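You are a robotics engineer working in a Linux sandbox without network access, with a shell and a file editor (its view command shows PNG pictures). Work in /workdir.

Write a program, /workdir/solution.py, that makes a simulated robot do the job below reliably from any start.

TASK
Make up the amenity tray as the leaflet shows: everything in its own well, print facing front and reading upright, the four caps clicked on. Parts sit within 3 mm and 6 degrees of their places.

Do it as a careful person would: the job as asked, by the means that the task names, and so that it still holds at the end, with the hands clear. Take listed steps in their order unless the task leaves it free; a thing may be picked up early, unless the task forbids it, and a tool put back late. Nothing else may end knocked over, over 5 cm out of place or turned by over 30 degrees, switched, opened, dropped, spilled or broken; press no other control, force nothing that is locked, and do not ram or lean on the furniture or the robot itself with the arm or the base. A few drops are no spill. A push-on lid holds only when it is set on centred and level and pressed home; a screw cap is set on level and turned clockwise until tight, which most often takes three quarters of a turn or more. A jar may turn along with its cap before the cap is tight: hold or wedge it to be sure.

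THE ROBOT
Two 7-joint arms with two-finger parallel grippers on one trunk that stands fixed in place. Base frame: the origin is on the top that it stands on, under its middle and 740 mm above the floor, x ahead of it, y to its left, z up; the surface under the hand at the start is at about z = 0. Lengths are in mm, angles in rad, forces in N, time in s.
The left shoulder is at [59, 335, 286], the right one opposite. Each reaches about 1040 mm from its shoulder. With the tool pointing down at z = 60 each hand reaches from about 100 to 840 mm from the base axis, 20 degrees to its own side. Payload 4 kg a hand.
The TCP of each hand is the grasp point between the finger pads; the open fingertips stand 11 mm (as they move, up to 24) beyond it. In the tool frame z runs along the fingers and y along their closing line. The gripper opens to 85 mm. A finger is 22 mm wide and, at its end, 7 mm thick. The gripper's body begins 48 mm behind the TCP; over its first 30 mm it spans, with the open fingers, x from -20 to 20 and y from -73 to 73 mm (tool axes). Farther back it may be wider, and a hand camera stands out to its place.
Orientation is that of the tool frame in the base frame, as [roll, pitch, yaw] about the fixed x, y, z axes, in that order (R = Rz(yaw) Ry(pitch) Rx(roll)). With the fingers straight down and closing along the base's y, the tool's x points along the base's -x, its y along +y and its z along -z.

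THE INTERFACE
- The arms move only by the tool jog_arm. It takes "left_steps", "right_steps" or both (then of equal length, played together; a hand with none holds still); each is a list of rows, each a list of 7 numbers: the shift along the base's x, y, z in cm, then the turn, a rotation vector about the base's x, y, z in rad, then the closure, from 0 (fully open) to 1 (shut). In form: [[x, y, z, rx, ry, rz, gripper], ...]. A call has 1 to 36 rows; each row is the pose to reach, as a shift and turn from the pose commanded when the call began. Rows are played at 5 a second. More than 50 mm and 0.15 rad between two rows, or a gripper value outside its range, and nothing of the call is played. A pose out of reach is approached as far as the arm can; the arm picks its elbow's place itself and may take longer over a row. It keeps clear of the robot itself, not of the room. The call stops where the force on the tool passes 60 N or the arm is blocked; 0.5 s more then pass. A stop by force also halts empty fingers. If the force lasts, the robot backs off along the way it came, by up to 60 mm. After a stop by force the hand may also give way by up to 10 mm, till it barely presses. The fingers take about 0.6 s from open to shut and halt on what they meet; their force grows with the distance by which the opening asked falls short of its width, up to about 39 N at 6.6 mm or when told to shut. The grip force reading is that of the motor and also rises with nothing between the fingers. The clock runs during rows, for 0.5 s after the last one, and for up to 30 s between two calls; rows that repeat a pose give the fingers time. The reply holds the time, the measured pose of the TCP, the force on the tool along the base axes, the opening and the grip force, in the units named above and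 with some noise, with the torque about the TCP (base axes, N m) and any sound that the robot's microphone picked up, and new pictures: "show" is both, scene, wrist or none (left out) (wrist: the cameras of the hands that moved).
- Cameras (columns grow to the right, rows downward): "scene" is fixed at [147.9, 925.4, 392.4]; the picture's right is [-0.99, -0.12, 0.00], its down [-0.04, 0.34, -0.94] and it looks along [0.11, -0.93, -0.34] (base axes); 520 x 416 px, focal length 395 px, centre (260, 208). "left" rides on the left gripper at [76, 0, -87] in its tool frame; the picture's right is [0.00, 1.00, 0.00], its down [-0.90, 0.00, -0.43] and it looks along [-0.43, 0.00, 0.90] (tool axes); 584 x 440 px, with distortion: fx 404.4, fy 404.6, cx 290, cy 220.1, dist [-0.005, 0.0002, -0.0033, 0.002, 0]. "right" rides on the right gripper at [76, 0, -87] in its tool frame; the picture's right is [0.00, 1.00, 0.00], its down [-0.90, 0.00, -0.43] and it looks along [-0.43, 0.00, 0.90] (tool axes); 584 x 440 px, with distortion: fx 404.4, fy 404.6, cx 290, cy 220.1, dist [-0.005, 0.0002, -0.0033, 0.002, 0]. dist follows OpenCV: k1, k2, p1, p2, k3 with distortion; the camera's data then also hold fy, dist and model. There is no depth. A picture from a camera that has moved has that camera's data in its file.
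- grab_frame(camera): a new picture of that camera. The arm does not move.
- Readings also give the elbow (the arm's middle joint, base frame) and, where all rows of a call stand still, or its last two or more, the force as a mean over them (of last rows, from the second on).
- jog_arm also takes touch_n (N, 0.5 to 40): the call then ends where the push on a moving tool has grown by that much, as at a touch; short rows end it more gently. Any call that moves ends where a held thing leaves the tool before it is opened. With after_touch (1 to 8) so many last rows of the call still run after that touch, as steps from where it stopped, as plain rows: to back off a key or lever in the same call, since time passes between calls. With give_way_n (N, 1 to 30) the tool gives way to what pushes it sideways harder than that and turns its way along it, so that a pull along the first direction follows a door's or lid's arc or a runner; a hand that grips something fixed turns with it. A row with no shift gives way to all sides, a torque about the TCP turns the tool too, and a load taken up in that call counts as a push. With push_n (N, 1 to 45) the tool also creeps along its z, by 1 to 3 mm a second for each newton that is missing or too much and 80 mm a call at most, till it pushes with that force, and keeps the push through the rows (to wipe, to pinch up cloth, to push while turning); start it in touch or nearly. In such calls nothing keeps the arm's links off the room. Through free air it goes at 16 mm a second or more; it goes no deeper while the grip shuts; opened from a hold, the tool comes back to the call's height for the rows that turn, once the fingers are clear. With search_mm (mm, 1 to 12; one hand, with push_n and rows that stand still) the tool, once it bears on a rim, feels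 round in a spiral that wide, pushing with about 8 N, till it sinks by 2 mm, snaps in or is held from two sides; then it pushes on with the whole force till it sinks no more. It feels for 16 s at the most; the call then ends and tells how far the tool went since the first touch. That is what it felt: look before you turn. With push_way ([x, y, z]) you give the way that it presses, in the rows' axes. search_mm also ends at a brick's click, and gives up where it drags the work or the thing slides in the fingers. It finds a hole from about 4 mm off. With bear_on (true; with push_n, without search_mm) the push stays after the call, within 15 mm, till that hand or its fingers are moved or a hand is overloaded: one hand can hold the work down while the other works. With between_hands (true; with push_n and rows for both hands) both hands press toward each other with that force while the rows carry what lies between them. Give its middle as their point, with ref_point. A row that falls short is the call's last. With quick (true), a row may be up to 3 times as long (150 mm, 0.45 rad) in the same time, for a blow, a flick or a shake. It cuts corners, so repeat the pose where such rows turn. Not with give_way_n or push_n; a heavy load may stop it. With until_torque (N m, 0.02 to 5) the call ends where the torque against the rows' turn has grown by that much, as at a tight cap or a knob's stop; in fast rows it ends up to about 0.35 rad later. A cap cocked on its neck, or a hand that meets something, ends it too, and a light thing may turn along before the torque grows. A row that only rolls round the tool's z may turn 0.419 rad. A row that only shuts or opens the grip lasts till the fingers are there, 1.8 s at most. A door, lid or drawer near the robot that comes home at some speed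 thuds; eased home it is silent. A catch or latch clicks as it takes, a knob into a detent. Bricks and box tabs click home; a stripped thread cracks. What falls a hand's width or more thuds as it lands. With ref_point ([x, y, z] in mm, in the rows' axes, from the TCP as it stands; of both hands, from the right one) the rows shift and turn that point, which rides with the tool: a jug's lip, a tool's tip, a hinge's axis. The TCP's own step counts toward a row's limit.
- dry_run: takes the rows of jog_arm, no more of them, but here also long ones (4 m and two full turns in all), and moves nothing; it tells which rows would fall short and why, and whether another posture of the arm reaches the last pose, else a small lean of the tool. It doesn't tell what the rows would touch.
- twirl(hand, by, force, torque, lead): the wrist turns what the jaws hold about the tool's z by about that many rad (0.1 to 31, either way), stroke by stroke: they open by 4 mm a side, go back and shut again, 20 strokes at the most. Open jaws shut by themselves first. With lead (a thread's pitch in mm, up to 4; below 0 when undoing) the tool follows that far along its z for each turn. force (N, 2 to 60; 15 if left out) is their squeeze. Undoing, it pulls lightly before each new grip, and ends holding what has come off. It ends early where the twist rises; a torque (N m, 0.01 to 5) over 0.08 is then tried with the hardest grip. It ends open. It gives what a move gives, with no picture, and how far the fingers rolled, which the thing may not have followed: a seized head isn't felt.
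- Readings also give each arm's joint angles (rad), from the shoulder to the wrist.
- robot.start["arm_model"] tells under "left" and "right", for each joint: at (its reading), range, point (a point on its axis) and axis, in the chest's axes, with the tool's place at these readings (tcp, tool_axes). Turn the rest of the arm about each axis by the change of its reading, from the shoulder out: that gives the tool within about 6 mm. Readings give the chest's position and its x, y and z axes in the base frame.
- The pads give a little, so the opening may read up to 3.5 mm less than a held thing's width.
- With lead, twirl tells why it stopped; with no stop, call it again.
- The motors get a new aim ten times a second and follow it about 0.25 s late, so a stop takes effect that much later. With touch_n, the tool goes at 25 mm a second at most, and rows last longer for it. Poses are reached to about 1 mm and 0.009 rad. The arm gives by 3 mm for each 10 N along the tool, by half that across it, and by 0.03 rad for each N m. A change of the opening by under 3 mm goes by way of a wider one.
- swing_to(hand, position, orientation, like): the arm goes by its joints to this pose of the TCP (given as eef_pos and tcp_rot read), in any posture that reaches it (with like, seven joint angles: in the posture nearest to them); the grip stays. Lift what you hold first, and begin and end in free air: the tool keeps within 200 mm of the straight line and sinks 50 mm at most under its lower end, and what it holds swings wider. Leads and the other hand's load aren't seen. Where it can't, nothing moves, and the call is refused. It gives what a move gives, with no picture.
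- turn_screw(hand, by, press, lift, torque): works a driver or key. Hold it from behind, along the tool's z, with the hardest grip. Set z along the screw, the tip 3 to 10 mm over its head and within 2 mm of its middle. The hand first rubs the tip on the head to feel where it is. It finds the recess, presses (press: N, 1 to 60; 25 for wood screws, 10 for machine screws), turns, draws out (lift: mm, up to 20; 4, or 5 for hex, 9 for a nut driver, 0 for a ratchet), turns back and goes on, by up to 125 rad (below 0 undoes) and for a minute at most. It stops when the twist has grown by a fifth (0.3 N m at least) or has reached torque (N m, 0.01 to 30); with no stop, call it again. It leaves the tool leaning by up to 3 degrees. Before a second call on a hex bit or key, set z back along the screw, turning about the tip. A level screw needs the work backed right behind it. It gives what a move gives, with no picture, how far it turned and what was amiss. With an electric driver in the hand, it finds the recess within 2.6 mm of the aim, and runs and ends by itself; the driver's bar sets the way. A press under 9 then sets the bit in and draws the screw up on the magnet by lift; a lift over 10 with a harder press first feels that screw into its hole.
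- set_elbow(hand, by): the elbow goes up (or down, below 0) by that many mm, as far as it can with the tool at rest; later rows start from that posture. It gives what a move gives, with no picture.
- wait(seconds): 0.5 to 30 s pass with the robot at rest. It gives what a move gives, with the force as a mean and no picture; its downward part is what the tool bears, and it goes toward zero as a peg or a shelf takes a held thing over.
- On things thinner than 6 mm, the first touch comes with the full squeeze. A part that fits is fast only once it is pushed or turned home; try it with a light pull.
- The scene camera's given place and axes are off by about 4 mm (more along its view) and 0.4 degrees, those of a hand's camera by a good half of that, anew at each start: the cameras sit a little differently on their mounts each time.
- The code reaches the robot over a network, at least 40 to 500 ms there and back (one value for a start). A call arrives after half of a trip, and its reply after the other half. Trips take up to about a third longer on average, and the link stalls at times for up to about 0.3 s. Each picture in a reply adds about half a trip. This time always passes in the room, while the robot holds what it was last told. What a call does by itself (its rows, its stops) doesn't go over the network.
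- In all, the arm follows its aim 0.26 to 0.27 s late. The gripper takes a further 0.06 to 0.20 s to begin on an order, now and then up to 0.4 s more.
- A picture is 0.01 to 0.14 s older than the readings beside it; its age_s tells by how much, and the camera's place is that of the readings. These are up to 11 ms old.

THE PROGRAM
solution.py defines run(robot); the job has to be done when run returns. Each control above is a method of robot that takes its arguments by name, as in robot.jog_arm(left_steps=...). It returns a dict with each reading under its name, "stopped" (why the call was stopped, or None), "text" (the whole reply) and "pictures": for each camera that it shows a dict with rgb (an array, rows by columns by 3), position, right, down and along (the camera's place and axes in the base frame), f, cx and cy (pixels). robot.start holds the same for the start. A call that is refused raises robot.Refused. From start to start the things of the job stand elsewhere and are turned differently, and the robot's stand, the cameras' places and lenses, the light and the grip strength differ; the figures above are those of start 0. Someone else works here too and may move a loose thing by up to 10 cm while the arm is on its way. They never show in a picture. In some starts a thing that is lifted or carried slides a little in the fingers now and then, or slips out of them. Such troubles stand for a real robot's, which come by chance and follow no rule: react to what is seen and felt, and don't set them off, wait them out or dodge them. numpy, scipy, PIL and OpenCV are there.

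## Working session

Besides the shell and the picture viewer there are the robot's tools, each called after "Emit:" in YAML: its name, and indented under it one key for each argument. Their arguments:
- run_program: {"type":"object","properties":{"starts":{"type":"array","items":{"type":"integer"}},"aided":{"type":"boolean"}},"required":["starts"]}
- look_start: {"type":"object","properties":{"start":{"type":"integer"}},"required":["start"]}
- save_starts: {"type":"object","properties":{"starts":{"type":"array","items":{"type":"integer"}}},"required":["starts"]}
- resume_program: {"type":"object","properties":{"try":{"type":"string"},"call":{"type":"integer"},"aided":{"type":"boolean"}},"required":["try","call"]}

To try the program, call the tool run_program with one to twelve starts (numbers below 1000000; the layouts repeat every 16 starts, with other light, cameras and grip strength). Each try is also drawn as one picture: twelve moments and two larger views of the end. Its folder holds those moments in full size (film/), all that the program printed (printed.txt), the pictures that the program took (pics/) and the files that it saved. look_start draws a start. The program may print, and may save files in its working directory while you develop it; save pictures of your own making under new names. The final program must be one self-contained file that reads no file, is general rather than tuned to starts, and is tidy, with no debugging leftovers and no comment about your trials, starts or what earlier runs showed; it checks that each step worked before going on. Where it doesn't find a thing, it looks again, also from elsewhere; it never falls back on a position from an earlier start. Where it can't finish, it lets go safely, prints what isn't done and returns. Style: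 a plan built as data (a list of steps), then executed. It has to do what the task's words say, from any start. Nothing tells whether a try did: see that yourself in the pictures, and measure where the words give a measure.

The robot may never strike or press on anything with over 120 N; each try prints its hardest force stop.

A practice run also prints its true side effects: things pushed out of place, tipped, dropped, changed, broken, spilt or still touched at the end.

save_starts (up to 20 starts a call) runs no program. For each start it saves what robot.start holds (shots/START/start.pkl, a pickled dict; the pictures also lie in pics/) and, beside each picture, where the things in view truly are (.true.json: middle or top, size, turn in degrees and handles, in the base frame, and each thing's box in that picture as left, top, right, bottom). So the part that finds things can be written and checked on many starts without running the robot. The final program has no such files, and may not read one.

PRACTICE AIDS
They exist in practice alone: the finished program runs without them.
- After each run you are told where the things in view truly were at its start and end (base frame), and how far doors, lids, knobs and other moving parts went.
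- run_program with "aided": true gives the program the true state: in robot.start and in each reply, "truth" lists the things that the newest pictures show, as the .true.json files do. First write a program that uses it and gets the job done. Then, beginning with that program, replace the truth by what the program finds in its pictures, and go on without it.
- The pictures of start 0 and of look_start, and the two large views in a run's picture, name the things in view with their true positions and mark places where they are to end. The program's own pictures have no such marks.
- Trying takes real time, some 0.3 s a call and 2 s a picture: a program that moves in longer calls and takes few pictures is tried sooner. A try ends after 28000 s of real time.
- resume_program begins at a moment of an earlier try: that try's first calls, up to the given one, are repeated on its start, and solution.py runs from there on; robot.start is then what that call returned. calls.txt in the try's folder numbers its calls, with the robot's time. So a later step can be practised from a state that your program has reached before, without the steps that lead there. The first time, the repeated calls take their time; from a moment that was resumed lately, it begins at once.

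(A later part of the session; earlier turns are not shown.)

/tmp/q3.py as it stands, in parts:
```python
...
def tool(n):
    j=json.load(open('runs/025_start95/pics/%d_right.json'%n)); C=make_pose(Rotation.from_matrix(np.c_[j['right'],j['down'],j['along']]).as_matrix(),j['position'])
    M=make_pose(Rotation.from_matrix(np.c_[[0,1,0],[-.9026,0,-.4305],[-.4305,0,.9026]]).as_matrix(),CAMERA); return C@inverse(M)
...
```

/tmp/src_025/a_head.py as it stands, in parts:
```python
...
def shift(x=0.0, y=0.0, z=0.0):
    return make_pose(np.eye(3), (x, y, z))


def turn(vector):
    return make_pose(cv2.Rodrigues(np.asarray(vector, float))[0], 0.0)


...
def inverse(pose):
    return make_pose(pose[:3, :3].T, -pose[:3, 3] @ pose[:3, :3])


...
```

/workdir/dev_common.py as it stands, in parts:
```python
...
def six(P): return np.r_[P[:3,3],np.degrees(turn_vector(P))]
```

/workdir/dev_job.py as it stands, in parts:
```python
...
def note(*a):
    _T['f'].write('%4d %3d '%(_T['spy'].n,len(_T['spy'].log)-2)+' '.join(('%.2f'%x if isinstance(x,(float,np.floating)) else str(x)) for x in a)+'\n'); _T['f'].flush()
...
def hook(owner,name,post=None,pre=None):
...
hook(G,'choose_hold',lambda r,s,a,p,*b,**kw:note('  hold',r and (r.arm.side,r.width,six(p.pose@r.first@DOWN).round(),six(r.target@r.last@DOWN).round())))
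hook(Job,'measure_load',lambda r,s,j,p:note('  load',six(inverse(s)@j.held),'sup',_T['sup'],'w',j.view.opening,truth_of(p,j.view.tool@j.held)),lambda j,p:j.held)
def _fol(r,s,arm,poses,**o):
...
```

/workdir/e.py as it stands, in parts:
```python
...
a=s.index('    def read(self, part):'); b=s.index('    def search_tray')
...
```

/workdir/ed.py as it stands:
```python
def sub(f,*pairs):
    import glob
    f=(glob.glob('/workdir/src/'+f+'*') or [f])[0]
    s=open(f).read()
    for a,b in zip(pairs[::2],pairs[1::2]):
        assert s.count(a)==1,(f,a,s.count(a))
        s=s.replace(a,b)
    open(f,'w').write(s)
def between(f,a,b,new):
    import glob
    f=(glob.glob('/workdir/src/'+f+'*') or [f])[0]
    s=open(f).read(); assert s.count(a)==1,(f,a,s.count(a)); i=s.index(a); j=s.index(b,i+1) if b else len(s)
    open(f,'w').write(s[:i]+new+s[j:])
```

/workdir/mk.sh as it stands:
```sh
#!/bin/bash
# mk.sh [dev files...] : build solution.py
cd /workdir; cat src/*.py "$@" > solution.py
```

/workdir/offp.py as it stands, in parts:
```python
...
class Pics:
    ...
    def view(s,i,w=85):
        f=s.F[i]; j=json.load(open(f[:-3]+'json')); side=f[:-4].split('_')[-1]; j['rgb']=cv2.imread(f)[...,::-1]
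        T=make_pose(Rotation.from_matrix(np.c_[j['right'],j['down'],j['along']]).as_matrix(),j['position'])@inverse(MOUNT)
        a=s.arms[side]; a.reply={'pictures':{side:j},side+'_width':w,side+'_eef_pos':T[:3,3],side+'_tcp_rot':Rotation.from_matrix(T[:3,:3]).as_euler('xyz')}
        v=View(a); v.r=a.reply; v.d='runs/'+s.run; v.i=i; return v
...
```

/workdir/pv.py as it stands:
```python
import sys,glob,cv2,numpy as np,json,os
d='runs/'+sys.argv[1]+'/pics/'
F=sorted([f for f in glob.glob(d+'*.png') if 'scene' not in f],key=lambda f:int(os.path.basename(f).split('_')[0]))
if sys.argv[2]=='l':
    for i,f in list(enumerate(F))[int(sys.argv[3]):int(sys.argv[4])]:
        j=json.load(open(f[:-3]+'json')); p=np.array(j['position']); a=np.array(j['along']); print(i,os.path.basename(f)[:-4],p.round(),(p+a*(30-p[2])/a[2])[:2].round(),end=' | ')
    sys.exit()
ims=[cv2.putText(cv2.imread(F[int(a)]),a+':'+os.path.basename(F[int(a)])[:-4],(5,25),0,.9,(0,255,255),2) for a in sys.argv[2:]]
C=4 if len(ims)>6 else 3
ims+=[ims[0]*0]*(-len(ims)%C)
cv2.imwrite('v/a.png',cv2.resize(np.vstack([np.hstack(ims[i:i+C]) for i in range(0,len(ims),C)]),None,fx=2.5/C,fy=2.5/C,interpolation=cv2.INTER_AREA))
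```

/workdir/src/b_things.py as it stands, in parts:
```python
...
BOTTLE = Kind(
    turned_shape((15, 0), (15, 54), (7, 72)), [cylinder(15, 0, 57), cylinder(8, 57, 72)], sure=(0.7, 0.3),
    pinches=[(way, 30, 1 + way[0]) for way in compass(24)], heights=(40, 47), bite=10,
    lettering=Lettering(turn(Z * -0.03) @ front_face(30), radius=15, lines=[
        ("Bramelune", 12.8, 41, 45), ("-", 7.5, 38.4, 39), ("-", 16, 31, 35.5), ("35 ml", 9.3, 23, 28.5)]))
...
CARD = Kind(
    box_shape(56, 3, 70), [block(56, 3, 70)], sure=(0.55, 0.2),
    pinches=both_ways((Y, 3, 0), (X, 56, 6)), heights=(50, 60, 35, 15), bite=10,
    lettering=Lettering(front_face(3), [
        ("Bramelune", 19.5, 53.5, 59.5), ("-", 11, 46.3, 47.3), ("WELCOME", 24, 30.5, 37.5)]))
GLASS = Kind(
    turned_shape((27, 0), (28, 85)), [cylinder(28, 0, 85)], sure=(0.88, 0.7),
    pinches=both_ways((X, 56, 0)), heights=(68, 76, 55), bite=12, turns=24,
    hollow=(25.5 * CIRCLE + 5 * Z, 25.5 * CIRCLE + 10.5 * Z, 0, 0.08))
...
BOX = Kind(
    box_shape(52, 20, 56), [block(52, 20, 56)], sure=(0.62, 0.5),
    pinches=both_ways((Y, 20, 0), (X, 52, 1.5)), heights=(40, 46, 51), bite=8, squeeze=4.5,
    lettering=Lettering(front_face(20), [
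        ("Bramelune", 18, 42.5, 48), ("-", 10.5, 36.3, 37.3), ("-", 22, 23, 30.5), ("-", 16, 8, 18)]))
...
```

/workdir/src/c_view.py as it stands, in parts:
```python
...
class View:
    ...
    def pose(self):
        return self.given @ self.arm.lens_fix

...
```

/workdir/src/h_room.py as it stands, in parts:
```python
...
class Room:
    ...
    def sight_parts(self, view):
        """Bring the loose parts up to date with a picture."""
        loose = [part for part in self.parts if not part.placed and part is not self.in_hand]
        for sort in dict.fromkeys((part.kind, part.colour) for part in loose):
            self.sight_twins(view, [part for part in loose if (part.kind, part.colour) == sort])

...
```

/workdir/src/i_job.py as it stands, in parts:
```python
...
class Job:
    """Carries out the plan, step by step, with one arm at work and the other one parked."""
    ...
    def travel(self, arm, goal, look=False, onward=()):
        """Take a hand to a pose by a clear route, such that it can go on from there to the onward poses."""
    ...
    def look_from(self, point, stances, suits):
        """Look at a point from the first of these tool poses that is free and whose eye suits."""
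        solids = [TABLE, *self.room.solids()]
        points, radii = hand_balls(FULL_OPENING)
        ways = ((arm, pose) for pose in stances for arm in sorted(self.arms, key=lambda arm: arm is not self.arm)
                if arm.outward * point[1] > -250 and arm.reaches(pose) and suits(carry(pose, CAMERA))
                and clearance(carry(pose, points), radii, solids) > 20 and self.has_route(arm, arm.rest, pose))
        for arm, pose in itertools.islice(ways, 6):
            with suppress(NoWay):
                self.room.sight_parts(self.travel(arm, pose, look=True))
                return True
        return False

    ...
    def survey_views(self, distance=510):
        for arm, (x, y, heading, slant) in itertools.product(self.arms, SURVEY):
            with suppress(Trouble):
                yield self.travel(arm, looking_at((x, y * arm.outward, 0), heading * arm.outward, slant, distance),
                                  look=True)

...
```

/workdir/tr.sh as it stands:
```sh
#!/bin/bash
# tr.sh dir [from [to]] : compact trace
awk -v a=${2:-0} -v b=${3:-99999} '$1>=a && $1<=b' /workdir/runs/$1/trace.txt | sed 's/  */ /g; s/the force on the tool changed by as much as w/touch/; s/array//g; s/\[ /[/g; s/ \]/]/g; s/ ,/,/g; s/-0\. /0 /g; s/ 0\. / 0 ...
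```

```bash
cd /workdir && python pv.py 025_start90 41 42 43 44 45 46; cp v/a.png v/b.png; python pv.py 025_start97 141 146 147; python -c "
import cv2,numpy as np; cv2.imwrite('v/a.png',np.vstack([cv2.imread('v/b.png'),cv2.imread('v/a.png')]))"; sed -n 160,182p runs/025_start90/calls.txt | tr '\n' ';'; grep -h "fell short" runs/02[0-4]*/trace.txt | cut -c1-150
```

```text
160 352.0 s jog_arm;161 354.6 s dry_run;162 360.8 s jog_arm;163 362.8 s jog_arm;164 362.9 s dry_run;165 370.4 s jog_arm;166 371.7 s jog_arm;167 375.3 s jog_arm;168 376.3 s jog_arm;169 377.2 s jog_arm;170 378.2 s jog_arm;171 379.0 s jog_arm;172 380.5 s jog_arm;173 381.6 s jog_arm;174 381.8 s dry_run;175 386.7 s jog_arm;176 387.7 s jog_arm;177 390.5 s jog_arm;178 391.7 s jog_arm;179 393.1 s jog_arm;180 394.6 s jog_arm;181 394.8 s dry_run;182 398.2 s jog_arm; 499 105   move {'push_n': 3, 'search_mm': 3} [-0.2  -0.99  1.22  0.8  -1.03  0.88] w 19.60 the arm fell short 
 371  89   move {'push_n': 3, 'search_mm': 3} [ 0.4  -0.63  1.33  0.22  0.49  0.52] w 55.80 the arm fell short 
 541 138   move {'push_n': 3, 'search_mm': 3} [-0.67 -1.48  0.87 -0.01  0.3  -0.12] w 76.10 the arm fell short 
 373  88   move {'push_n': 3, 'search_mm': 3} [ 1.12 -0.22 -1.12  0.09 -0.11  0.89] w 23.80 the arm fell short 
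 252  62   move {'push_n': 3, 'search_mm': 3} [-0.51  2.82  2.41 -0.26  0.01 -0.16] w 22.30 the arm fell short 
 471 110   move {'push_n': 6, 'touch_n': 2.5} [ 0.22 -0.07 -0.87  0.13 -0.02 -0.26] w 51.30 the arm fell short 
 133  37   move {'push_n': 3, 'search_mm': 3} [-1.65  1.24 -0.24  0.48  0.58  1.74] w 29.50 the arm fell short 
 105  30   move {'push_n': 3, 'search_mm': 3} [ 0.51 -1.71  1.81 -0.06  0.71  1.59] w 29.70 the arm fell short 
 477 121   move {'push_n': 3, 'search_mm': 3} [ 1.35 -0.77 -0.29  0.21  0.17 -0.07] w 19.80 the arm fell short 
 402  99   move {'push_n': 3, 'search_mm': 3} [-0.16  0.11  0.26  0.22  0.1  -0.35] w 56.20 the arm fell short 
 452 109   move {'push_n': 3, 'search_mm': 3} [-1.13 -1.14  1.08 -0.48 -1.24 -0.45] w 19.60 the arm fell short 
 463  97   move {'push_n': 3, 'search_mm': 3} [ 0.44 -0.57  1.87 -1.31  0.08 -0.21] w 56.10 the arm fell short 
  12   1   move {'show': 'wrist'} [471.   502.4  402.7   -3.05   8.53  39.66] w 85.20 the arm fell short 
 103  30   move {'push_n': 3, 'search_mm': 3} [-2.21 -4.55  0.5   0.61  0.95  1.02] w 29.40 the arm fell short 
 105  29   move {'push_n': 3, 'search_mm': 3} [-0.33 -3.62 -0.57 -0.16 -0.27  4.11] w 29.90 the arm fell short 
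 279  70   move {'push_n': 22} [-1.68  0.77 -8.49  0.11  0.66  0.02] w 22.90 the arm fell short 
 420 106   move {'push_n': 3, 'search_mm': 5} [ 1.85 -1.04  7.63  0.73 -1.96  2.28] w 29.70 the arm fell short 
 462 119   move {'push_n': 3, 'search_mm': 3} [-1.79  0.13  7.08  0.   -0.83  0.55] w 29.90 the arm fell short 
 291  74   move {} [ 1.29 -1.63 27.35 -0.63 -0.05  0.36] w 23.20 the arm fell short 
 294  75   move {} [-559.03  -24.74   21.39   -0.5     0.36 -101.03] w 23.20 the arm fell short 
 500 136   move {'push_n': 4} [ 228.6  -339.7    49.7   -31.07   -0.05 -177.29] w 0.00 the arm fell short 
 737 230   move {'push_n': 4} [ 215.8  -319.2    51.3   -15.95   16.24   89.02] w 0.00 the arm fell short 
 758 235   move {'push_n': 4} [ 252.3  -339.3    26.2   -16.07   15.49   89.05] w 0.00 the arm fell short 
 779 240   move {'push_n': 4} [ 259.5  -343.4    26.2   -16.29   15.88   88.71] w 0.00 the arm fell short 
 800 245   move {'push_n': 4} [ 261.4  -351.6    26.1   -16.18   16.01   89.07] w 0.10 the arm fell short 
 943 292   move {'push_n': 4} [451.8  280.9   43.5   -0.24   0.03  45.18] w 0.00 the arm fell short 
1107 348   move {'push_n': 4} [ 296.9  -136.7    57.3    -0.38   -0.11   -0.09] w 0.00 the arm fell short 
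1599 500   move {'push_n': 3, 'search_mm': 6} [-4.43 -3.37  1.4   0.3  -0.06  0.02] w 22.30 the arm fell short 
 509 122   move {'push_n': 3, 'search_mm': 3} [-0.67  0.37  4.04 -0.59  0.51 -0.4 ] w 51.30 the arm fell short 
 509 123   move {'push_n': 3, 'search_mm': 3} [ 0.11  1.69  2.37  0.01  0.69 -0.36] w 76.00 the arm fell short 
 648 204   move {'push_n': 3, 'search_mm': 3} [ 0.65 -0.99  1.44 -0.41  0.22 -0.12] w 55.90 the arm fell short 
 235  59   move {'push_n': 3, 'search_mm': 3} [ 1.19  3.16  1.5  -0.42 -0.02 -0.65] w 22.30 the arm fell short 
 287  68   move {'push_n': 3, 'search_mm': 3} [ 1.81 -0.29  0.56  0.61 -0.24  0.43] w 2.70 the arm fell short 
 485 109   move {'push_n': 3, 'search_mm': 3} [ 0.06 -0.55 -0.76 -0.25 -0.47  0.65] w 19.40 the arm fell short 
 180  47   move {'push_n': 3, 'search_mm': 3} [-1.6  -1.92  0.38  0.36 -0.11  1.79] w 29.30 the arm fell short 
 388  86   move {} [ 0.85  1.38 26.48  0.02  0.16  0.25] w 54.40 the arm fell short 
 402  87   move {} [-7.11  0.95 23.71  0.69  1.07  0.31] w 54.50 the arm fell short 
 404  88   move {'show': 'wrist'} [433.35 -52.89  13.62  -0.86  -0.84  89.38] w 54.30 the arm fell short 
 490 111   move {'push_n': 3, 'search_mm': 3} [-0.74 -0.28 -0.02  0.1  -0.51 -0.65] w 51.20 the arm fell short 
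```

View /workdir/v/a.png

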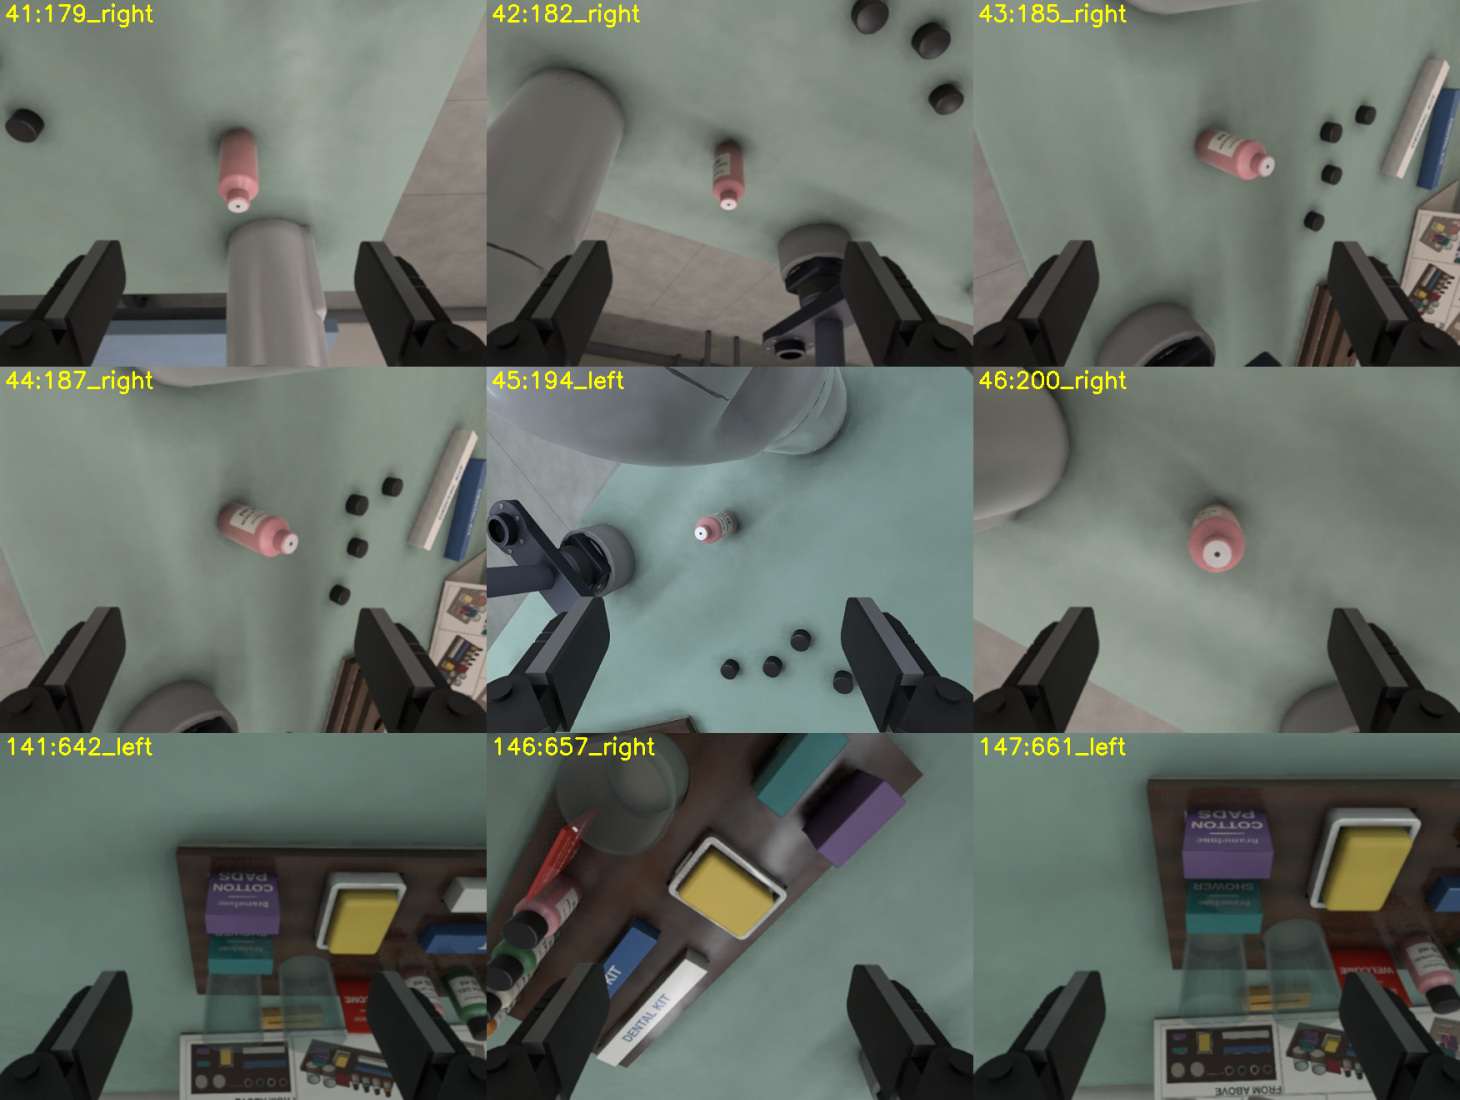

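```bash
cd /workdir && python - <<'E'
from ed import *
sub('i_job','''            with suppress(NoWay):
                self.room.sight_parts(self.travel(arm, pose, look=True))''','''            with suppress(Trouble):
                self.room.sight_parts(self.travel(arm, pose, look=True))''')
E
cat > dev_slide.py <<'E'

# ---- dev only: fake slides
_rng=np.random.default_rng(); _seen=set(); _mode={}
def _g(r,s,j,p,h):
    if p.name in _seen: return
    _seen.add(p.name); m=_rng.choice([-12,9,14,19]) if p.kind in (BOTTLE,GLASS,BOX,CARD) else _rng.choice([-10,0,7])
    if p is j.plan[-1]: m=99
    _mode[p.name]=m; note('PRINT mode',p.name,m)
    if 0<m<99: j.held=inverse(j.arm.pose)@shift(z=m)@j.arm.pose@j.held
hook(Job,'grasp',_g)
_ml=Job.measure_load
def _ml1(j,p,felt):
    m=_mode.pop(p.name,0)
    if m==99: j.held=j.held@shift(0,7,-12)@turn(X*0.06); return 0.0
    return -m if m<0 else _ml(j,p,felt)
Job.measure_load=_ml1
E
python - <<'E'
from ed import *
sub('dev_job.py',"lambda r,s,j,p:note('  load',six(inverse(s)@j.held),","lambda r,s,j,p,f:note('  load',six(inverse(s)@j.held),'SLIDE %.1f'%r if r else '',","j.view.tool@j.held)),lambda j,p:j.held)","j.view.tool@j.held)),lambda j,p,f:j.held)")
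E
./mk.sh dev_common.py dev_job.py dev_slide.py; python -c "import solution"
```

```text
(no output)
```

Emit:
run_program:
  starts: [95,99,100,101]
  aided: true

```text
start 95: the program ran to its end; ended at 1866 s after 800 calls; force stops 0; side effects: none; picture: runs/027_start95/film.png
truly, at the start (base frame, mm): amenity tray middle [260.0, -202.0, 9.0], turned -90.0 degrees; little shampoo bottle middle [423.0, 78.0, 36.0], turned -71.0 degrees; little conditioner bottle middle [446.0, -222.0, 36.0], turned -165.0 degrees; little body lotion bottle middle [227.0, 364.0, 36.0], turned -48.0 degrees; tooth glass middle [413.0, -461.0, 43.0], turned -35.0 degrees; tooth glass middle [201.0, -493.0, 43.0], turned 115.0 degrees; blue dental kit middle [299.0, 82.0, 13.0], turned -158.0 degrees; white dental kit middle [31.0, 152.0, 13.0], turned 98.0 degrees; shower cap box middle [121.0, -542.0, 28.0], turned -46.0 degrees; cotton pads box middle [546.0, -461.0, 28.0], turned 132.0 degrees; china soap dish middle [404.0, -650.0, 13.0], turned -179.0 degrees; yellow soap middle [315.0, -699.0, 11.0], turned 168.0 degrees; welcome card middle [434.0, -344.0, 38.0], turned -100.0 degrees; little black cap middle [405.0, 170.0, 8.0], turned 76.0 degrees; little black cap middle [137.0, 186.0, 8.0], turned 93.0 degrees; little black cap middle [155.0, 278.0, 8.0], turned 71.0 degrees
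truly, at the end (base frame, mm): amenity tray middle [258.0, -202.0, 9.0], turned -90.0 degrees; little shampoo bottle middle [316.0, -32.0, 42.0], turned -90.0 degrees; little conditioner bottle middle [317.0, -78.0, 42.0], turned -91.0 degrees; little bath gel bottle middle [316.0, -125.0, 42.0], turned -89.0 degrees; little body lotion bottle middle [316.0, -170.0, 42.0], turned -92.0 degrees; tooth glass middle [309.0, -288.0, 49.0], turned -32.0 degrees; tooth glass middle [309.0, -358.0, 49.0], turned -140.0 degrees; blue dental kit middle [246.0, -103.0, 19.0], turned -90.0 degrees; white dental kit middle [195.0, -101.0, 19.0], turned -90.0 degrees; shower cap box middle [240.0, -351.0, 34.0], turned -90.0 degrees; cotton pads box middle [190.0, -353.0, 34.0], turned -90.0 degrees; china soap dish middle [216.0, -258.0, 19.0], turned -90.0 degrees; yellow soap middle [216.0, -257.0, 33.0], turned -90.0 degrees; welcome card middle [324.0, -223.0, 41.0], turned -91.0 degrees; little black cap middle [316.0, -170.0, 75.0], turned 87.0 degrees; little black cap middle [316.0, -32.0, 75.0], turned 116.0 degrees

start 99: the program ran to its end; ended at 1292 s after 555 calls; force stops 0; side effects: none; picture: runs/027_start99/film.png
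truly, at the start (base frame, mm): amenity tray middle [270.0, -66.0, 9.0], turned 101.0 degrees; little shampoo bottle middle [273.0, 458.0, 36.0], turned 166.0 degrees; little conditioner bottle middle [320.0, 234.0, 36.0], turned 115.0 degrees; little bath gel bottle middle [435.0, 250.0, 36.0], turned -173.0 degrees; little body lotion bottle middle [384.0, 187.0, 36.0], turned -139.0 degrees; tooth glass middle [475.0, -253.0, 43.0], turned -177.0 degrees; tooth glass middle [575.0, -346.0, 43.0], turned 139.0 degrees; blue dental kit middle [577.0, 296.0, 13.0], turned 84.0 degrees; white dental kit middle [185.0, 330.0, 13.0], turned 80.0 degrees; shower cap box middle [290.0, -387.0, 28.0], turned -134.0 degrees; cotton pads box middle [398.0, -501.0, 28.0], turned -21.0 degrees; china soap dish middle [379.0, -413.0, 13.0], turned 105.0 degrees; welcome card middle [454.0, -142.0, 38.0], turned -115.0 degrees; little black cap middle [368.0, 262.0, 8.0], turned -83.0 degrees; little black cap middle [380.0, 341.0, 8.0], turned -77.0 degrees; little black cap middle [391.0, 440.0, 8.0], turned -108.0 degrees
truly, at the end (base frame, mm): amenity tray middle [267.0, -65.0, 9.0], turned 100.0 degrees; little shampoo bottle middle [238.0, -242.0, 42.0], turned 99.0 degrees; little conditioner bottle middle [230.0, -197.0, 42.0], turned 100.0 degrees; little bath gel bottle middle [224.0, -152.0, 42.0], turned 97.0 degrees; little body lotion bottle middle [214.0, -107.0, 42.0], turned 99.0 degrees; tooth glass middle [204.0, 10.0, 49.0], turned -163.0 degrees; tooth glass middle [190.0, 82.0, 49.0], turned 92.0 degrees; blue dental kit middle [295.0, -163.0, 19.0], turned 100.0 degrees; white dental kit middle [347.0, -153.0, 19.0], turned 100.0 degrees; shower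 cap box middle [260.0, 85.0, 34.0], turned 100.0 degrees; cotton pads box middle [309.0, 94.0, 34.0], turned 100.0 degrees; china soap dish middle [299.0, -5.0, 19.0], turned 100.0 degrees; yellow soap middle [299.0, -4.0, 33.0], turned -80.0 degrees; welcome card middle [198.0, -58.0, 41.0], turned 100.0 degrees; little black cap middle [238.0, -242.0, 75.0], turned 151.0 degrees; little black cap middle [230.0, -197.0, 75.0], turned -82.0 degrees

start 100: the program ran to its end; ended at 1601 s after 655 calls; force stops 0; side effects: none; picture: runs/027_start100/film.png
truly, at the start (base frame, mm): amenity tray middle [320.0, 50.0, 9.0], turned -90.0 degrees; little conditioner bottle middle [243.0, 329.0, 36.0], turned -74.0 degrees; little bath gel bottle middle [502.0, 170.0, 36.0], turned -138.0 degrees; little body lotion bottle middle [508.0, 482.0, 36.0], turned -49.0 degrees; tooth glass middle [560.0, -188.0, 43.0], turned 3.0 degrees; tooth glass middle [662.0, -241.0, 43.0], turned 164.0 degrees; blue dental kit middle [423.0, 407.0, 13.0], turned 87.0 degrees; white dental kit middle [347.0, 281.0, 13.0], turned 179.0 degrees; shower cap box middle [280.0, -273.0, 28.0], turned -168.0 degrees; cotton pads box middle [287.0, -454.0, 28.0], turned -12.0 degrees; china soap dish middle [177.0, -211.0, 13.0], turned 162.0 degrees; welcome card middle [479.0, 19.0, 38.0], turned -111.0 degrees; little black cap middle [200.0, 434.0, 8.0], turned 52.0 degrees; little black cap middle [358.0, 407.0, 8.0], turned 87.0 degrees; little black cap middle [269.0, 531.0, 8.0], turned 131.0 degrees; little black cap middle [325.0, 515.0, 8.0], turned 95.0 degrees
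truly, at the end (base frame, mm): amenity tray middle [320.0, 48.0, 9.0], turned -90.0 degrees; little shampoo bottle middle [377.0, 218.0, 42.0], turned -90.0 degrees; little conditioner bottle middle [377.0, 171.0, 42.0], turned -90.0 degrees; little bath gel bottle middle [378.0, 126.0, 42.0], turned -89.0 degrees; little body lotion bottle middle [378.0, 80.0, 42.0], turned -90.0 degrees; tooth glass middle [368.0, -38.0, 49.0], turned -114.0 degrees; tooth glass middle [368.0, -108.0, 49.0], turned 149.0 degrees; blue dental kit middle [308.0, 148.0, 19.0], turned -90.0 degrees; white dental kit middle [255.0, 147.0, 19.0], turned -90.0 degrees; shower cap box middle [301.0, -102.0, 34.0], turned -90.0 degrees; cotton pads box middle [251.0, -102.0, 34.0], turned -90.0 degrees; china soap dish middle [278.0, -7.0, 19.0], turned 90.0 degrees; yellow soap middle [279.0, -7.0, 33.0], turned 90.0 degrees; welcome card middle [386.0, 28.0, 41.0], turned -90.0 degrees; little black cap middle [378.0, 80.0, 75.0], turned 60.0 degrees; little black cap middle [377.0, 218.0, 75.0], turned 161.0 degrees

start 101: the program ran to its end; ended at 1802 s after 722 calls; force stops 0; side effects: none; picture: runs/027_start101/film.png
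truly, at the start (base frame, mm): amenity tray middle [320.0, -50.0, 9.0], turned -90.0 degrees; little shampoo bottle middle [670.0, 280.0, 36.0], turned -58.0 degrees; little conditioner bottle middle [188.0, 423.0, 36.0], turned -130.0 degrees; little bath gel bottle middle [420.0, 397.0, 36.0], turned 79.0 degrees; little body lotion bottle middle [181.0, 32.0, 36.0], turned 61.0 degrees; tooth glass middle [461.0, -414.0, 43.0], turned 86.0 degrees; tooth glass middle [544.0, -274.0, 43.0], turned -164.0 degrees; blue dental kit middle [555.0, 370.0, 13.0], turned -107.0 degrees; white dental kit middle [387.0, 246.0, 13.0], turned -134.0 degrees; shower cap box middle [140.0, -418.0, 28.0], turned -107.0 degrees; cotton pads box middle [179.0, -302.0, 28.0], turned -50.0 degrees; china soap dish middle [285.0, -347.0, 13.0], turned -4.0 degrees; yellow soap middle [344.0, -572.0, 11.0], turned -86.0 degrees; welcome card middle [498.0, -163.0, 38.0], turned -100.0 degrees; little black cap middle [260.0, 336.0, 8.0], turned 54.0 degrees; little black cap middle [346.0, 351.0, 8.0], turned 95.0 degrees
truly, at the end (base frame, mm): amenity tray middle [317.0, -50.0, 9.0], turned -90.0 degrees; little shampoo bottle middle [377.0, 120.0, 42.0], turned -88.0 degrees; little conditioner bottle middle [376.0, 73.0, 42.0], turned -91.0 degrees; little bath gel bottle middle [376.0, 27.0, 42.0], turned -91.0 degrees; little body lotion bottle middle [376.0, -18.0, 42.0], turned -91.0 degrees; tooth glass middle [364.0, -208.0, 49.0], turned 81.0 degrees; tooth glass middle [368.0, -134.0, 49.0], turned -55.0 degrees; blue dental kit middle [305.0, 51.0, 19.0], turned -90.0 degrees; white dental kit middle [254.0, 51.0, 19.0], turned -90.0 degrees; shower cap box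 middle [297.0, -200.0, 34.0], turned -90.0 degrees; cotton pads box middle [248.0, -199.0, 34.0], turned -90.0 degrees; china soap dish middle [274.0, -105.0, 19.0], turned 89.0 degrees; yellow soap middle [274.0, -105.0, 33.0], turned -91.0 degrees; welcome card middle [383.0, -71.0, 41.0], turned -91.0 degrees; little black cap middle [376.0, -18.0, 75.0], turned -58.0 degrees; little black cap middle [377.0, 120.0, 75.0], turned -54.0 degrees
```

```bash
cd /workdir; for s in 95 99 100 101; do echo "## $s"; ./tr.sh 027_start$s | grep -E "PRINT|CRASH|load" | awk '/PRINT mode/{printf "\n%s %s%s=%s:",$1,$5,$(NF-1),$NF; next} /load/{if(match($0,/SLIDE [0-9]+/)) printf " S%s",substr($0,RSTART+6,RLENGTH-6); else printf " l"; next} {sub(/.*PRINT /,""); printf " [%s]",substr($0,1,60)}' | grep -vE "=-[0-9]+:$|=0: l$"; echo; done
```

```text
## 95

135 bathgel=9: S9
172 bodylotion=9: S8
198 capshampoo=7: S8 [cap of the conditioner: the fingers did not get to it]
286 welcomecard=14: S14
315 leftglass=19: S18
335 rightglass=-12: [blue dental kit: the arm fell short]
452 showerbox=19: S20 l
501 cottonbox=99: [cotton pads box: it does not sit in its place] l l [shower cap box: it does not sit in its place] [shower cap box: it is no longer where it was] l l l l [shampoo: its print is not to the front] [The tray is made up.]

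## 99

66 shampooshampoo=9: S14
88 conditionerconditioner=14: S13 [conditioner: its print is not to the front]
131 bathgel=14: S30
168 bodylotion=9: S12 [body lotion: its print is not to the front] [cap of the shampoo: it is not between the fingers] [cap of the shampoo: it is no longer where it was]
300 welcomecard=19: S19
338 rightglass=14: S13
359 bluekit=0: S5
380 whitekit=-10: [white dental kit: stopped in row 2 (left hand): the held thi]
470 showerbox=19: S18
491 cottonbox=99: [cotton pads box: it does not sit in its place] l [The tray is made up.]

## 100

65 shampooshampoo=14: S13
90 conditionerconditioner=19: S18
121 bathgel=9: S8
148 bodylotion=9: S8
175 capshampoo=7: S5
211 capgel=-10: [cap of the bath gel: stopped in row 17 (left hand): the held] [cap of the bath gel: it is not between the fingers]
279 caplotion=7: S7
307 welcomecard=-12: l
343 leftglass=9: S8
363 rightglass=19: S18
419 whitekit=7: S12
489 showerbox=14: S17
522 cottonbox=99: [cotton pads box: it does not sit in its place] l [body lotion: its print is not to the front] [shower cap box: it does not sit in its place] l [The tray is made up.]

## 101

64 shampooshampoo=9: S8
101 conditionerconditioner=9: S8
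134 bathgel=9: S8
162 bodylotion=14: S12
237 capgel=7: S5
258 caplotion=7: S6
281 welcomecard=19: l [welcome card: the hand did not get where it should be] l
383 leftglass=19: S19
405 rightglass=19: S19
478 soapdish=7: S6
567 cottonbox=99: [cotton pads box: it does not sit in its place] l [bath gel: its print is not to the front] [body lotion: its print is not to the front] [shower cap box: it does not sit in its place] l [The tray is made up.]
```

```bash
cd /workdir && ./tr.sh 027_start95 | grep -B7 -A3 -E "fingers did not get|kit: the arm fell" | cut -c1-150; echo ...; ./tr.sh 027_start95 640 740 | grep -A32 "shower cap box: it is no" | cut -c1-150; echo; ./tr.sh 027_start99 85 112 | cut -c1-150
```

```text
 212 53 tray [-0.24 0.63 0.18] 0.76
 212 53 sight1.0 [317.2 -33.32 68. 0 0 -90.62] moved [-0.18 -1.19 0.] mark 1.11 sup 1.00 TRUE-EST [-0.2 0.3 -0.5] yaw -148.4 tilt 0
 212 53 ===== cap of the conditioner t=538.6
 212 53 hold ('left', 23, ([164., 273., 28., 39., -10., 146.]), ([313., -86., 96., 15., -27., 57.]))
 214 54 sight3.0 [155.71 277.83 0 0 0 0.] moved [0.4 -0.2 0.] mark 1.11 sup 1.00 TRUE-EST [-0.7 0.2 0.5] yaw 71.0 tilt 0
 214 54 sight [137.63 185.49 0 0 0 0.] moved [-0.1 0.16 0.] mark 1.11 sup 1.00 TRUE-EST [-0.6 0.5 0.5] yaw 93.0 tilt 0
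 216 54 move {'touch_n': 5} [164.2 270.6 25. 38.92 -10.35 145.67] w 39.70 touch 
 216 54 PRINT cap of the conditioner: the fingers did not get to it
 219 55 hold ('right', 23, ([162., 276., 28., 29., -4., 163.]), ([320., -71., 96., -18., -14., -105.]))
 223 56 sight3.0 [155.33 278.68 0 0 0 0.] moved [-0.39 0.85 0.] mark 1.11 sup 1.00 TRUE-EST [-18.3 -92.7 0.5] yaw 93.0 tilt 0
 223 56 sight [137.5 186.52 0 0 0 0.] moved [0.1 0.19 0.] mark 1.11 sup 1.00 TRUE-EST [-0.5 -0.5 0.5] yaw 93.0 tilt 0
--
 349 81 tray [-0.31 -0.17 -0.] 0.86
 349 81 sight1.0 [308.22 -357.64 6. 0 0 -90.11] moved [-1.24 0.64 0.] mark 1.07 sup 0.94 TRUE-EST [0.8 -0.4 0.5] yaw -49.9 tilt 0
 349 81 ===== blue dental kit t=859.2
 351 82 sight3.0 [298.3 83.51 0 0 0 -157.84] moved [-0.79 -2.05 -0.01] mark 2.00 sup 1.00 TRUE-EST [0.7 -1.5 0.] yaw -0.2 tilt 0
 351 82 print [0. 0 0.] 0.68 TRUE-EST [0.7 -1.5 0.] yaw -0.2 tilt 0
 351 82 hold ('left', 24, ([309., 88., 39., 14., 3., -157.]), ([246., -90., 45., 8., 8., -90.]))
 353 82 move {} [330.8 -604. 337.2 0.03 -0.27 -108.9] w 85.30 the arm fell short 
 353 82 PRINT blue dental kit: the arm fell short
 353 82 hold ('left', 24, ([288., 79., 39., -2., 10., 22.]), ([246., -113., 45., -8., 8., 90.]))
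 357 83 sight3.0 [299.03 82.15 0 0 0 -158.06] moved [-0.17 1.54 -0.22] mark 1.94 sup 0.97 TRUE-EST [0 -0.1 0.] yaw 0.1 tilt 0
 361 84 sight1.5 moved [-0.17 0.29 -0.14] mark 0.00 sup 0.89 TRUE-EST [-0.3 0.1 0.] yaw 0.2 tilt 0
...

 87 28 sight1.5 moved [0.19 -0.15 0.] mark 0.00 sup 0.82 TRUE-EST [-0.2 -0.2 0.] yaw 1.0 tilt 0
 88 28 PRINT mode conditioner 14
 91 29 load [0. 0 0 0 0 0.] SLIDE 13.8 sup 0.24 w 29.30 TRUE-EST [-0.1 -0.1 -14.2] yaw 1.0 tilt 0
 91 29 tray [-0.24 -0.13 0.07] 0.75
 95 29 move {'push_n': 6, 'touch_n': 2.5} [0.08 0.34 13.9 0.03 -0.35 -0.06] w 29.30 touch 
 96 29 move {'push_n': 3, 'search_mm': 3} [2.35 2.45 14.41 -0.07 0.89 1.55] w 29.30 
 100 30 check
 102 31 tray [1.55 0.97 -0.35] 0.96
 102 31 sight1.0 [230.27 -196.35 6. 0 0 99.72] moved [0.51 0.2 0.] mark 1.33 sup 0.93 TRUE-EST [-0.3 -0.6 0.] yaw 3.3 tilt 0
 102 31 print [0. 0 3.5] 0.82 TRUE-EST [-0.3 -0.6 0.] yaw -0.2 tilt 0
 104 32 tray [0.09 0.12 0.04] 0.94
 104 32 sight1.0 [230.14 -196.34 6. 0 0 99.76] moved [0.49 0.29 0.] mark 1.31 sup 0.92 TRUE-EST [-0.1 -0.7 0.] yaw 3.2 tilt 0
 104 32 print [0. 0 3.5] 0.82 TRUE-EST [-0.1 -0.7 0.] yaw -0.3 tilt 0
 106 33 tray [0.17 0.11 -0.01] 0.96
 106 33 sight1.0 [230.1 -196.08 6. 0 0 99.75] moved [0.58 0.16 0.] mark 1.30 sup 0.91 TRUE-EST [-0.1 -0.9 0.] yaw 3.2 tilt 0
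 106 33 print [0. 0 2.5] 0.83 TRUE-EST [-0.1 -0.9 0.] yaw 0.7 tilt 0
 106 33 PRINT conditioner: its print is not to the front
 106 33 hold ('left', 30, ([230., -196., 60., 0., 0., 133.]), ([230., -197., 60., 0., 0., 130.]))
 108 34 sight3.0 [230.15 -196.33 6. 0 0 103.25] moved [-0.26 0.01 0.] mark 1.39 sup 0.97 TRUE-EST [-0.2 -0.7 0.] yaw -0.3 tilt 0
 112 35 sight1.5 moved [-0.16 -0.12 0.] mark 0.00 sup 0.86 TRUE-EST [-0.3 -0.5 0.] yaw -0.3 tilt 0
```

```bash
cd /workdir && ./tr.sh 027_start95 | grep -B12 -A42 "shower cap box: it is no" | grep -v " tray \[" | cut -c1-150
```

```text
 608 143 sight3.0 [446.89 -607.89 0 0 0 -83.74] moved [-0.55 0.61 0.44] mark 0.53 sup 0.36 TRUE-EST [18.1 0.9 -18.] yaw -1.3 tilt 90
 608 143 sight [469.79 -622.04 0 0 0 -174.62] moved [1.93 5.78 -14.62] mark 1.01 sup 0.62 TRUE-EST [-4.8 15. -18.] yaw 89.6 tilt 90
 608 143 sight [469.86 -622.02 0 0 0 -174.62] moved [-3.92 8.01 -14.62] mark 0.98 sup 0.61 TRUE-EST [-4.9 15. -18.] yaw 89.6 tilt 90
 610 144 sight3.0 [473.51 -621.66 0 0 0 5.12] moved [3.74 0.03 -0.26] mark 0.22 sup 0.27 TRUE-EST [-8.5 14.7 -18.] yaw -90.1 tilt 90
 610 144 tumbled 3 [457. -593. 18.] sup 0.69 (([492., -604., 10., 72., -65., -65.]), np.float64(0.0)) TRUE-EST [0.7 -0.6 -0.] yaw -0.3 tilt 90
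 613 145 sight3.0 [436.97 -609.23 10. -71.66 65.44 -65.44] moved [0.28 0 -0.] mark 1.54 sup 0.95 TRUE-EST [0.1 -0.3 -0.] yaw -0.2 tilt 90
 613 145 sight [446.86 -608.12 0 0 0 -84.69] moved [0.59 1.29 3.31] mark 1.06 sup 0.66 TRUE-EST [18.1 1.1 -18.] yaw -0.3 tilt 90
 613 145 sight [446.88 -608.19 0 0 0 -84.73] moved [-4.43 -0.79 3.27] mark 1.04 sup 0.65 TRUE-EST [18.1 1.2 -18.] yaw -0.3 tilt 90
 613 145 sight [446.87 -608.11 0 0 0 -84.65] moved [5.61 3.36 3.35] mark 1.06 sup 0.66 TRUE-EST [18.1 1.1 -18.] yaw -0.3 tilt 90
 613 145 print [0. 0 0.] 0.56 TRUE-EST [0.1 -0.3 -0.] yaw -0.2 tilt 90
 613 145 hold ('right', 52, ([481., -605., 24., -30., -1., -172.]), ([402., -594., 44., 80., 33., -114.]))
 616 146 sight3.0 [430.72 -613.26 10. -73.21 62.78 -62.78] moved [3.45 0 0.] mark 0.09 sup 0.11 TRUE-EST [-34.4 41. -0.] yaw -3.8 tilt 90
 616 146 PRINT shower cap box: it is no longer where it was
 619 147 sight [399.57 -557.46 0 0 0 -70.28] moved [1.59 -6.93 -6.28] mark 0.93 sup 0.58 TRUE-EST [13.4 -0.5 -18.] yaw -14.7 tilt 90
 619 147 sight [399.57 -557.46 0 0 0 -70.28] moved [1.59 -6.93 -6.28] mark 0.93 sup 0.58 TRUE-EST [13.4 -0.5 -18.] yaw -14.7 tilt 90
 621 148 sight [402.79 -559.84 0 0 0 -85.68] moved [3.15 1.54 10.32] mark 1.03 sup 0.64 TRUE-EST [10.2 1.8 -18.] yaw 0.7 tilt 90
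 621 148 sight [402.55 -559.87 0 0 0 -86.6] moved [-1.55 -0.69 9.4] mark 1.03 sup 0.64 TRUE-EST [10.5 1.9 -18.] yaw 1.6 tilt 90
 621 148 sight [402.74 -559.83 0 0 0 -85.61] moved [7.88 3.45 10.39] mark 1.00 sup 0.62 TRUE-EST [10.3 1.8 -18.] yaw 0.6 tilt 90
 623 149 sight3.0 [396.02 -558.83 0 0 0 -82.6] moved [-1.52 -6.68 3.08] mark 0.31 sup 0.39 TRUE-EST [17. 0.8 -18.] yaw -2.4 tilt 90
 625 150 tumbled 3 [409. -558. 18.] sup 0.65 (([441., -555., 10., 72., -65., -65.]), np.float64(0.0)) TRUE-EST [0. -0.6 -0.] yaw -0.2 tilt 90
 627 151 sight3.0 [408.41 -531.55 10. -5.67 124.61 -124.61] moved [2.22 0 0.] mark 0.98 sup 0.61 TRUE-EST [2. 1.4 -0.] yaw 89.8 tilt 90
 627 151 sight [411.49 -537.17 0 0 0 -175.01] moved [0.4 -1.35 0.99] mark 0.94 sup 0.58 TRUE-EST [1.5 -20.8 -18.] yaw 90.0 tilt 90
 627 151 sight [411.37 -537.18 0 0 0 -174.86] moved [0.42 3.53 1.14] mark 0.96 sup 0.60 TRUE-EST [1.6 -20.8 -18.] yaw 89.9 tilt 90
 627 151 print [0 90. -0.] 0.21 TRUE-EST [2. 1.4 -0.] yaw 179.8 tilt 90
 627 151 hold ('right', 52, ([391., -561., 24., 2., -40., 5.]), ([402., -594., 48., 58., 24., -124.]))
 630 152 sight3.0 [440.66 -555.13 10. 71.65 -65.46 -65.46] moved [-1.58 0 0.] mark 1.61 sup 1.00 TRUE-EST [0.2 -0.3 -0.] yaw -0.2 tilt 90
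 633 153 sight1.5 moved [-0.29 0 0.] mark 0.00 sup 0.83 TRUE-EST [-0.3 -0.7 -0.] yaw -0.1 tilt 90
 638 154 load [0.29 -0.65 -1.97 -1.04 -0.03 -0.] sup 0.48 w 51.00 TRUE-EST [0 -0.7 0.6] yaw 0.2 tilt 180
 653 154 move {'push_n': 6, 'touch_n': 2.5} [231.49 172.49 -6.87 0.03 0.04 -134.77] w 51.00 touch 
 656 155 sight3.0 [410.78 -583.94 0 0 0 134.5] moved [0.9 0.82 -0.5] mark 1.61 sup 1.00 TRUE-EST [0.2 -0.1 0.] yaw 0.5 tilt 180
 658 156 sight3.0 [411. -583.77 0 0 0 134.94] moved [-0.03 -0.27 0.44] mark 1.61 sup 1.00 TRUE-EST [0. -0.2 0.] yaw 0.1 tilt 180
 658 156 print [0. 180. 0.] 0.31 TRUE-EST [0. -0.2 0.] yaw -90.0 tilt 180
 661 157 sight3.0 [410.89 -583.42 0 0 0 -44.98] moved [-0.33 0.18 0.08] mark 1.61 sup 1.00 TRUE-EST [0.1 -0.6 0.] yaw 180.0 tilt 180
 661 157 print [0. 180. 0.] 0.59 TRUE-EST [0.1 -0.6 0.] yaw 90.0 tilt 180
 661 157 hold ('right', 52, ([402., -593., 26., 16., -38., 43.]), ([412., -582., 23., 39., 39., -84.]))
 663 158 sight3.0 [410.97 -583.65 56. 68.72 166.37 0.] moved [-0.22 -0.11 -0.09] mark 1.60 sup 0.99 TRUE-EST [0. -0.4 0.] yaw 90.0 tilt 180
 663 158 sight [410.98 -583.63 0 0 0 -44.84] moved [0.36 -0.89 -0.84] mark 1.60 sup 0.99 TRUE-EST [0. -0.4 0.] yaw 179.8 tilt 180
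 670 159 sight1.5 moved [0.02 0.67 -0.14] mark 0.00 sup 1.00 TRUE-EST [-0.4 -0.8 0.] yaw 90.0 tilt 180
 675 160 load [0.03 0.97 -0.11 -0.03 -0.04 -0.01] sup 0.42 w 51.30 TRUE-EST [0 -0.1 0.9] yaw 1.2 tilt 90
 686 160 move {'push_n': 6, 'touch_n': 2.5} [260.04 172.76 2.98 -68.93 -69.23 69.39] w 51.30 touch 
 689 161 sight3.0 [411.89 -612.62 10. -90. -0.39 0.39] moved [-0.11 0 0.] mark 1.50 sup 0.93 TRUE-EST [0.4 -0.4 0.] yaw 0.5 tilt 90
 689 161 hold ('right', 52, ([411., -565., 24., -31., -31., -86.]), ([594., -530., 48., 58., 24., -124.]))
 691 162 sight3.0 [412.01 -612.2 10. -90. -0.45 0.45] moved [0.12 0 0.] mark 1.61 sup 1.00 TRUE-EST [0.3 -0.8 0.] yaw 0.4 tilt 90
 696 163 sight1.5 moved [0.39 0 0.] mark 0.00 sup 0.87 TRUE-EST [0 -0.5 0.] yaw 0.2 tilt 90
 700 164 load [-0.08 -0.28 -3.4 -0.61 -0.03 0.08] sup 0.36 w 51.30 TRUE-EST [-0.1 -0.4 2.3] yaw 0.6 tilt 0
 713 164 move {'push_n': 6, 'touch_n': 2.5} [166.9 364.86 -8.46 0.04 -0.16 44.93] w 51.30 touch 
 716 165 sight3.0 [603.48 -519.38 0 0 0 -44.89] moved [-0.81 0.08 0.11] mark 1.61 sup 1.00 TRUE-EST [0.5 -0.6 -0.] yaw -0.1 tilt 0
 716 165 hold ('right', 52, ([605., -518., 63., -12., -5., -134.]), ([242., -352., 69., 16., -0., 179.]))
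 718 166 sight3.0 [603.85 -518.97 0 0 0 -44.78] moved [-0.03 0.54 0.11] mark 1.61 sup 1.00 TRUE-EST [0.2 -1. -0.] yaw -0.2 tilt 0
 726 167 sight1.5 moved [0.12 -0.06 -0.19] mark 0.00 sup 1.00 TRUE-EST [0.1 -0.9 -0.] yaw -0.0 tilt 0
 730 168 load [0.13 -0.85 0.75 -0.61 -0.02 -0.03] sup 0.43 w 51.20 TRUE-EST [-0.2 0.3 -0.9] yaw 0.1 tilt 1
 736 168 move {'push_n': 6, 'touch_n': 2.5} [-0.49 -0.11 1.04 -0.15 -0.34 0.19] w 51.20 touch 
 739 169 check
```

```bash
cd /workdir && ./mk.sh && awk 'length>120' solution.py; python -c "import solution"; md5sum solution.py; cp -r src /tmp/src_028; grep -n "def measure_load" -A75 solution.py | cut -d- -f2- | sed -n 1,72p
```

```text
63dc1dcd3d08b675594f670dbe288001  solution.py
1822:    def measure_load(self, part, slide_was_felt):
        """See how the part now sits in the fingers. Gives how far down it seems to have slid, if that is not sure."""
        view = self.view
        across = view.tool[:3, 1]
        pinch = standing(0, 0, np.arctan2(-across[0], across[1]))
        pinch[:3, 3] = carry(view.tool, Z * (fingertip(view.opening) - part.kind.bite))
        spread = (0.6, 0.4, 3, 0.003, 0.03, 0.004)
        steady, *slid = (fit_part([view], part, shift(z=-slide) @ view.tool @ self.held, pinch, spread, [])[0]
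                         for slide in range(0, 30, 5))
        pad = carry(view.tool, PAD + (0, view.opening / 2 - 1, fingertip(view.opening)))
        slid = [pose for pose in slid if clearance(carry(inverse(pose), pad), 0, part.kind.solids) <= 0]
        pose = max([steady, *slid], key=lambda pose: height_support(view, part, pose) + 0.1 * (pose is steady))
        slide = (view.tool @ self.held - pose)[2, 3]
        if slide > 5 and not slide_was_felt:
            return slide
        self.held = inverse(view.tool) @ pose
        return 0.0

    def set_down(self, part, stage=None):
        """Carry the part over its goal or a stage, lower it till it sits, and let go."""
        arm, room = self.arm, self.room

        def goal(up=0.0):
            return shift(z=up) @ (room.goal(part) if stage is None else stage) @ inverse(self.held)

        slide, touched_early = 0.0, False
        for tries in range(4):
            self.travel(arm, goal(LIFT + slide), look=True, onward=[goal()])
            self.confirm_load()
            if stage is None or part.kind is not CARD:  # the hold itself tells best how to balance the card on its edge
                slide = self.measure_load(part, touched_early)
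            part.pose = arm.pose @ self.held
            if stage is None and room.sight_tray([self.view]) < 0.3:
                raise Trouble("the tray is not where it was")
            if self.lower(part, goal(), slide, tries, click=part.kind is CAP and stage is None):
                part.pose = goal() @ self.held
                part.last_place = part.middle
                return self.let_go()
            height = (arm.aim - goal())[2, 3]
            arm.line(shift(z=LIFT - min(height, part.kind.sink)) @ arm.aim, step=10)
            touched_early = height > part.kind.sink + 4
            if tries and touched_early:
                raise Trouble("it has slid in the fingers, or something is in its place")
        raise Trouble("it does not go in")

    def confirm_load(self):
        if not self.arm.grips_something:
            raise Trouble("it has left the fingers")

    def lower(self, part, goal, slide, tries, click):
        """Go down to the first touch, feel for the way in if it bears on a rim, and click a cap on."""
        arm, depth = self.arm, part.kind.sink

        def height():
            return (arm.pose @ self.held - goal @ self.held)[2, 3]

        corners = carry(self.held, part.kind.shape.vertices)
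        levels = carry(goal, corners)[:, 2]
        arm.heard = ""
        above = shift(z=depth + slide + 6) @ goal
        arm.line(above)
        arm.settle(above, corners[levels < levels.min() + 1], 0.45)
        arm.sink(depth + slide + 16, 6, touch_n=2.5)
        if levels.min() < 1:  # the table has no rims
            return True
        allowance = max(slide + (0.3 if tries < 2 else 0.7) * depth, height() - 0.8 * depth)  # it may have slid unseen
        if height() > 0.25 * depth:
            self.confirm_load()
            arm.sink(0, 3, search_mm=3 + tries)  # a harder push would tip the part in the fingers
            if part.kind is BOTTLE and height() < allowance:
                self.turn_to(goal @ self.held)
        for push in (10, 15, 22, 32, 45):
```

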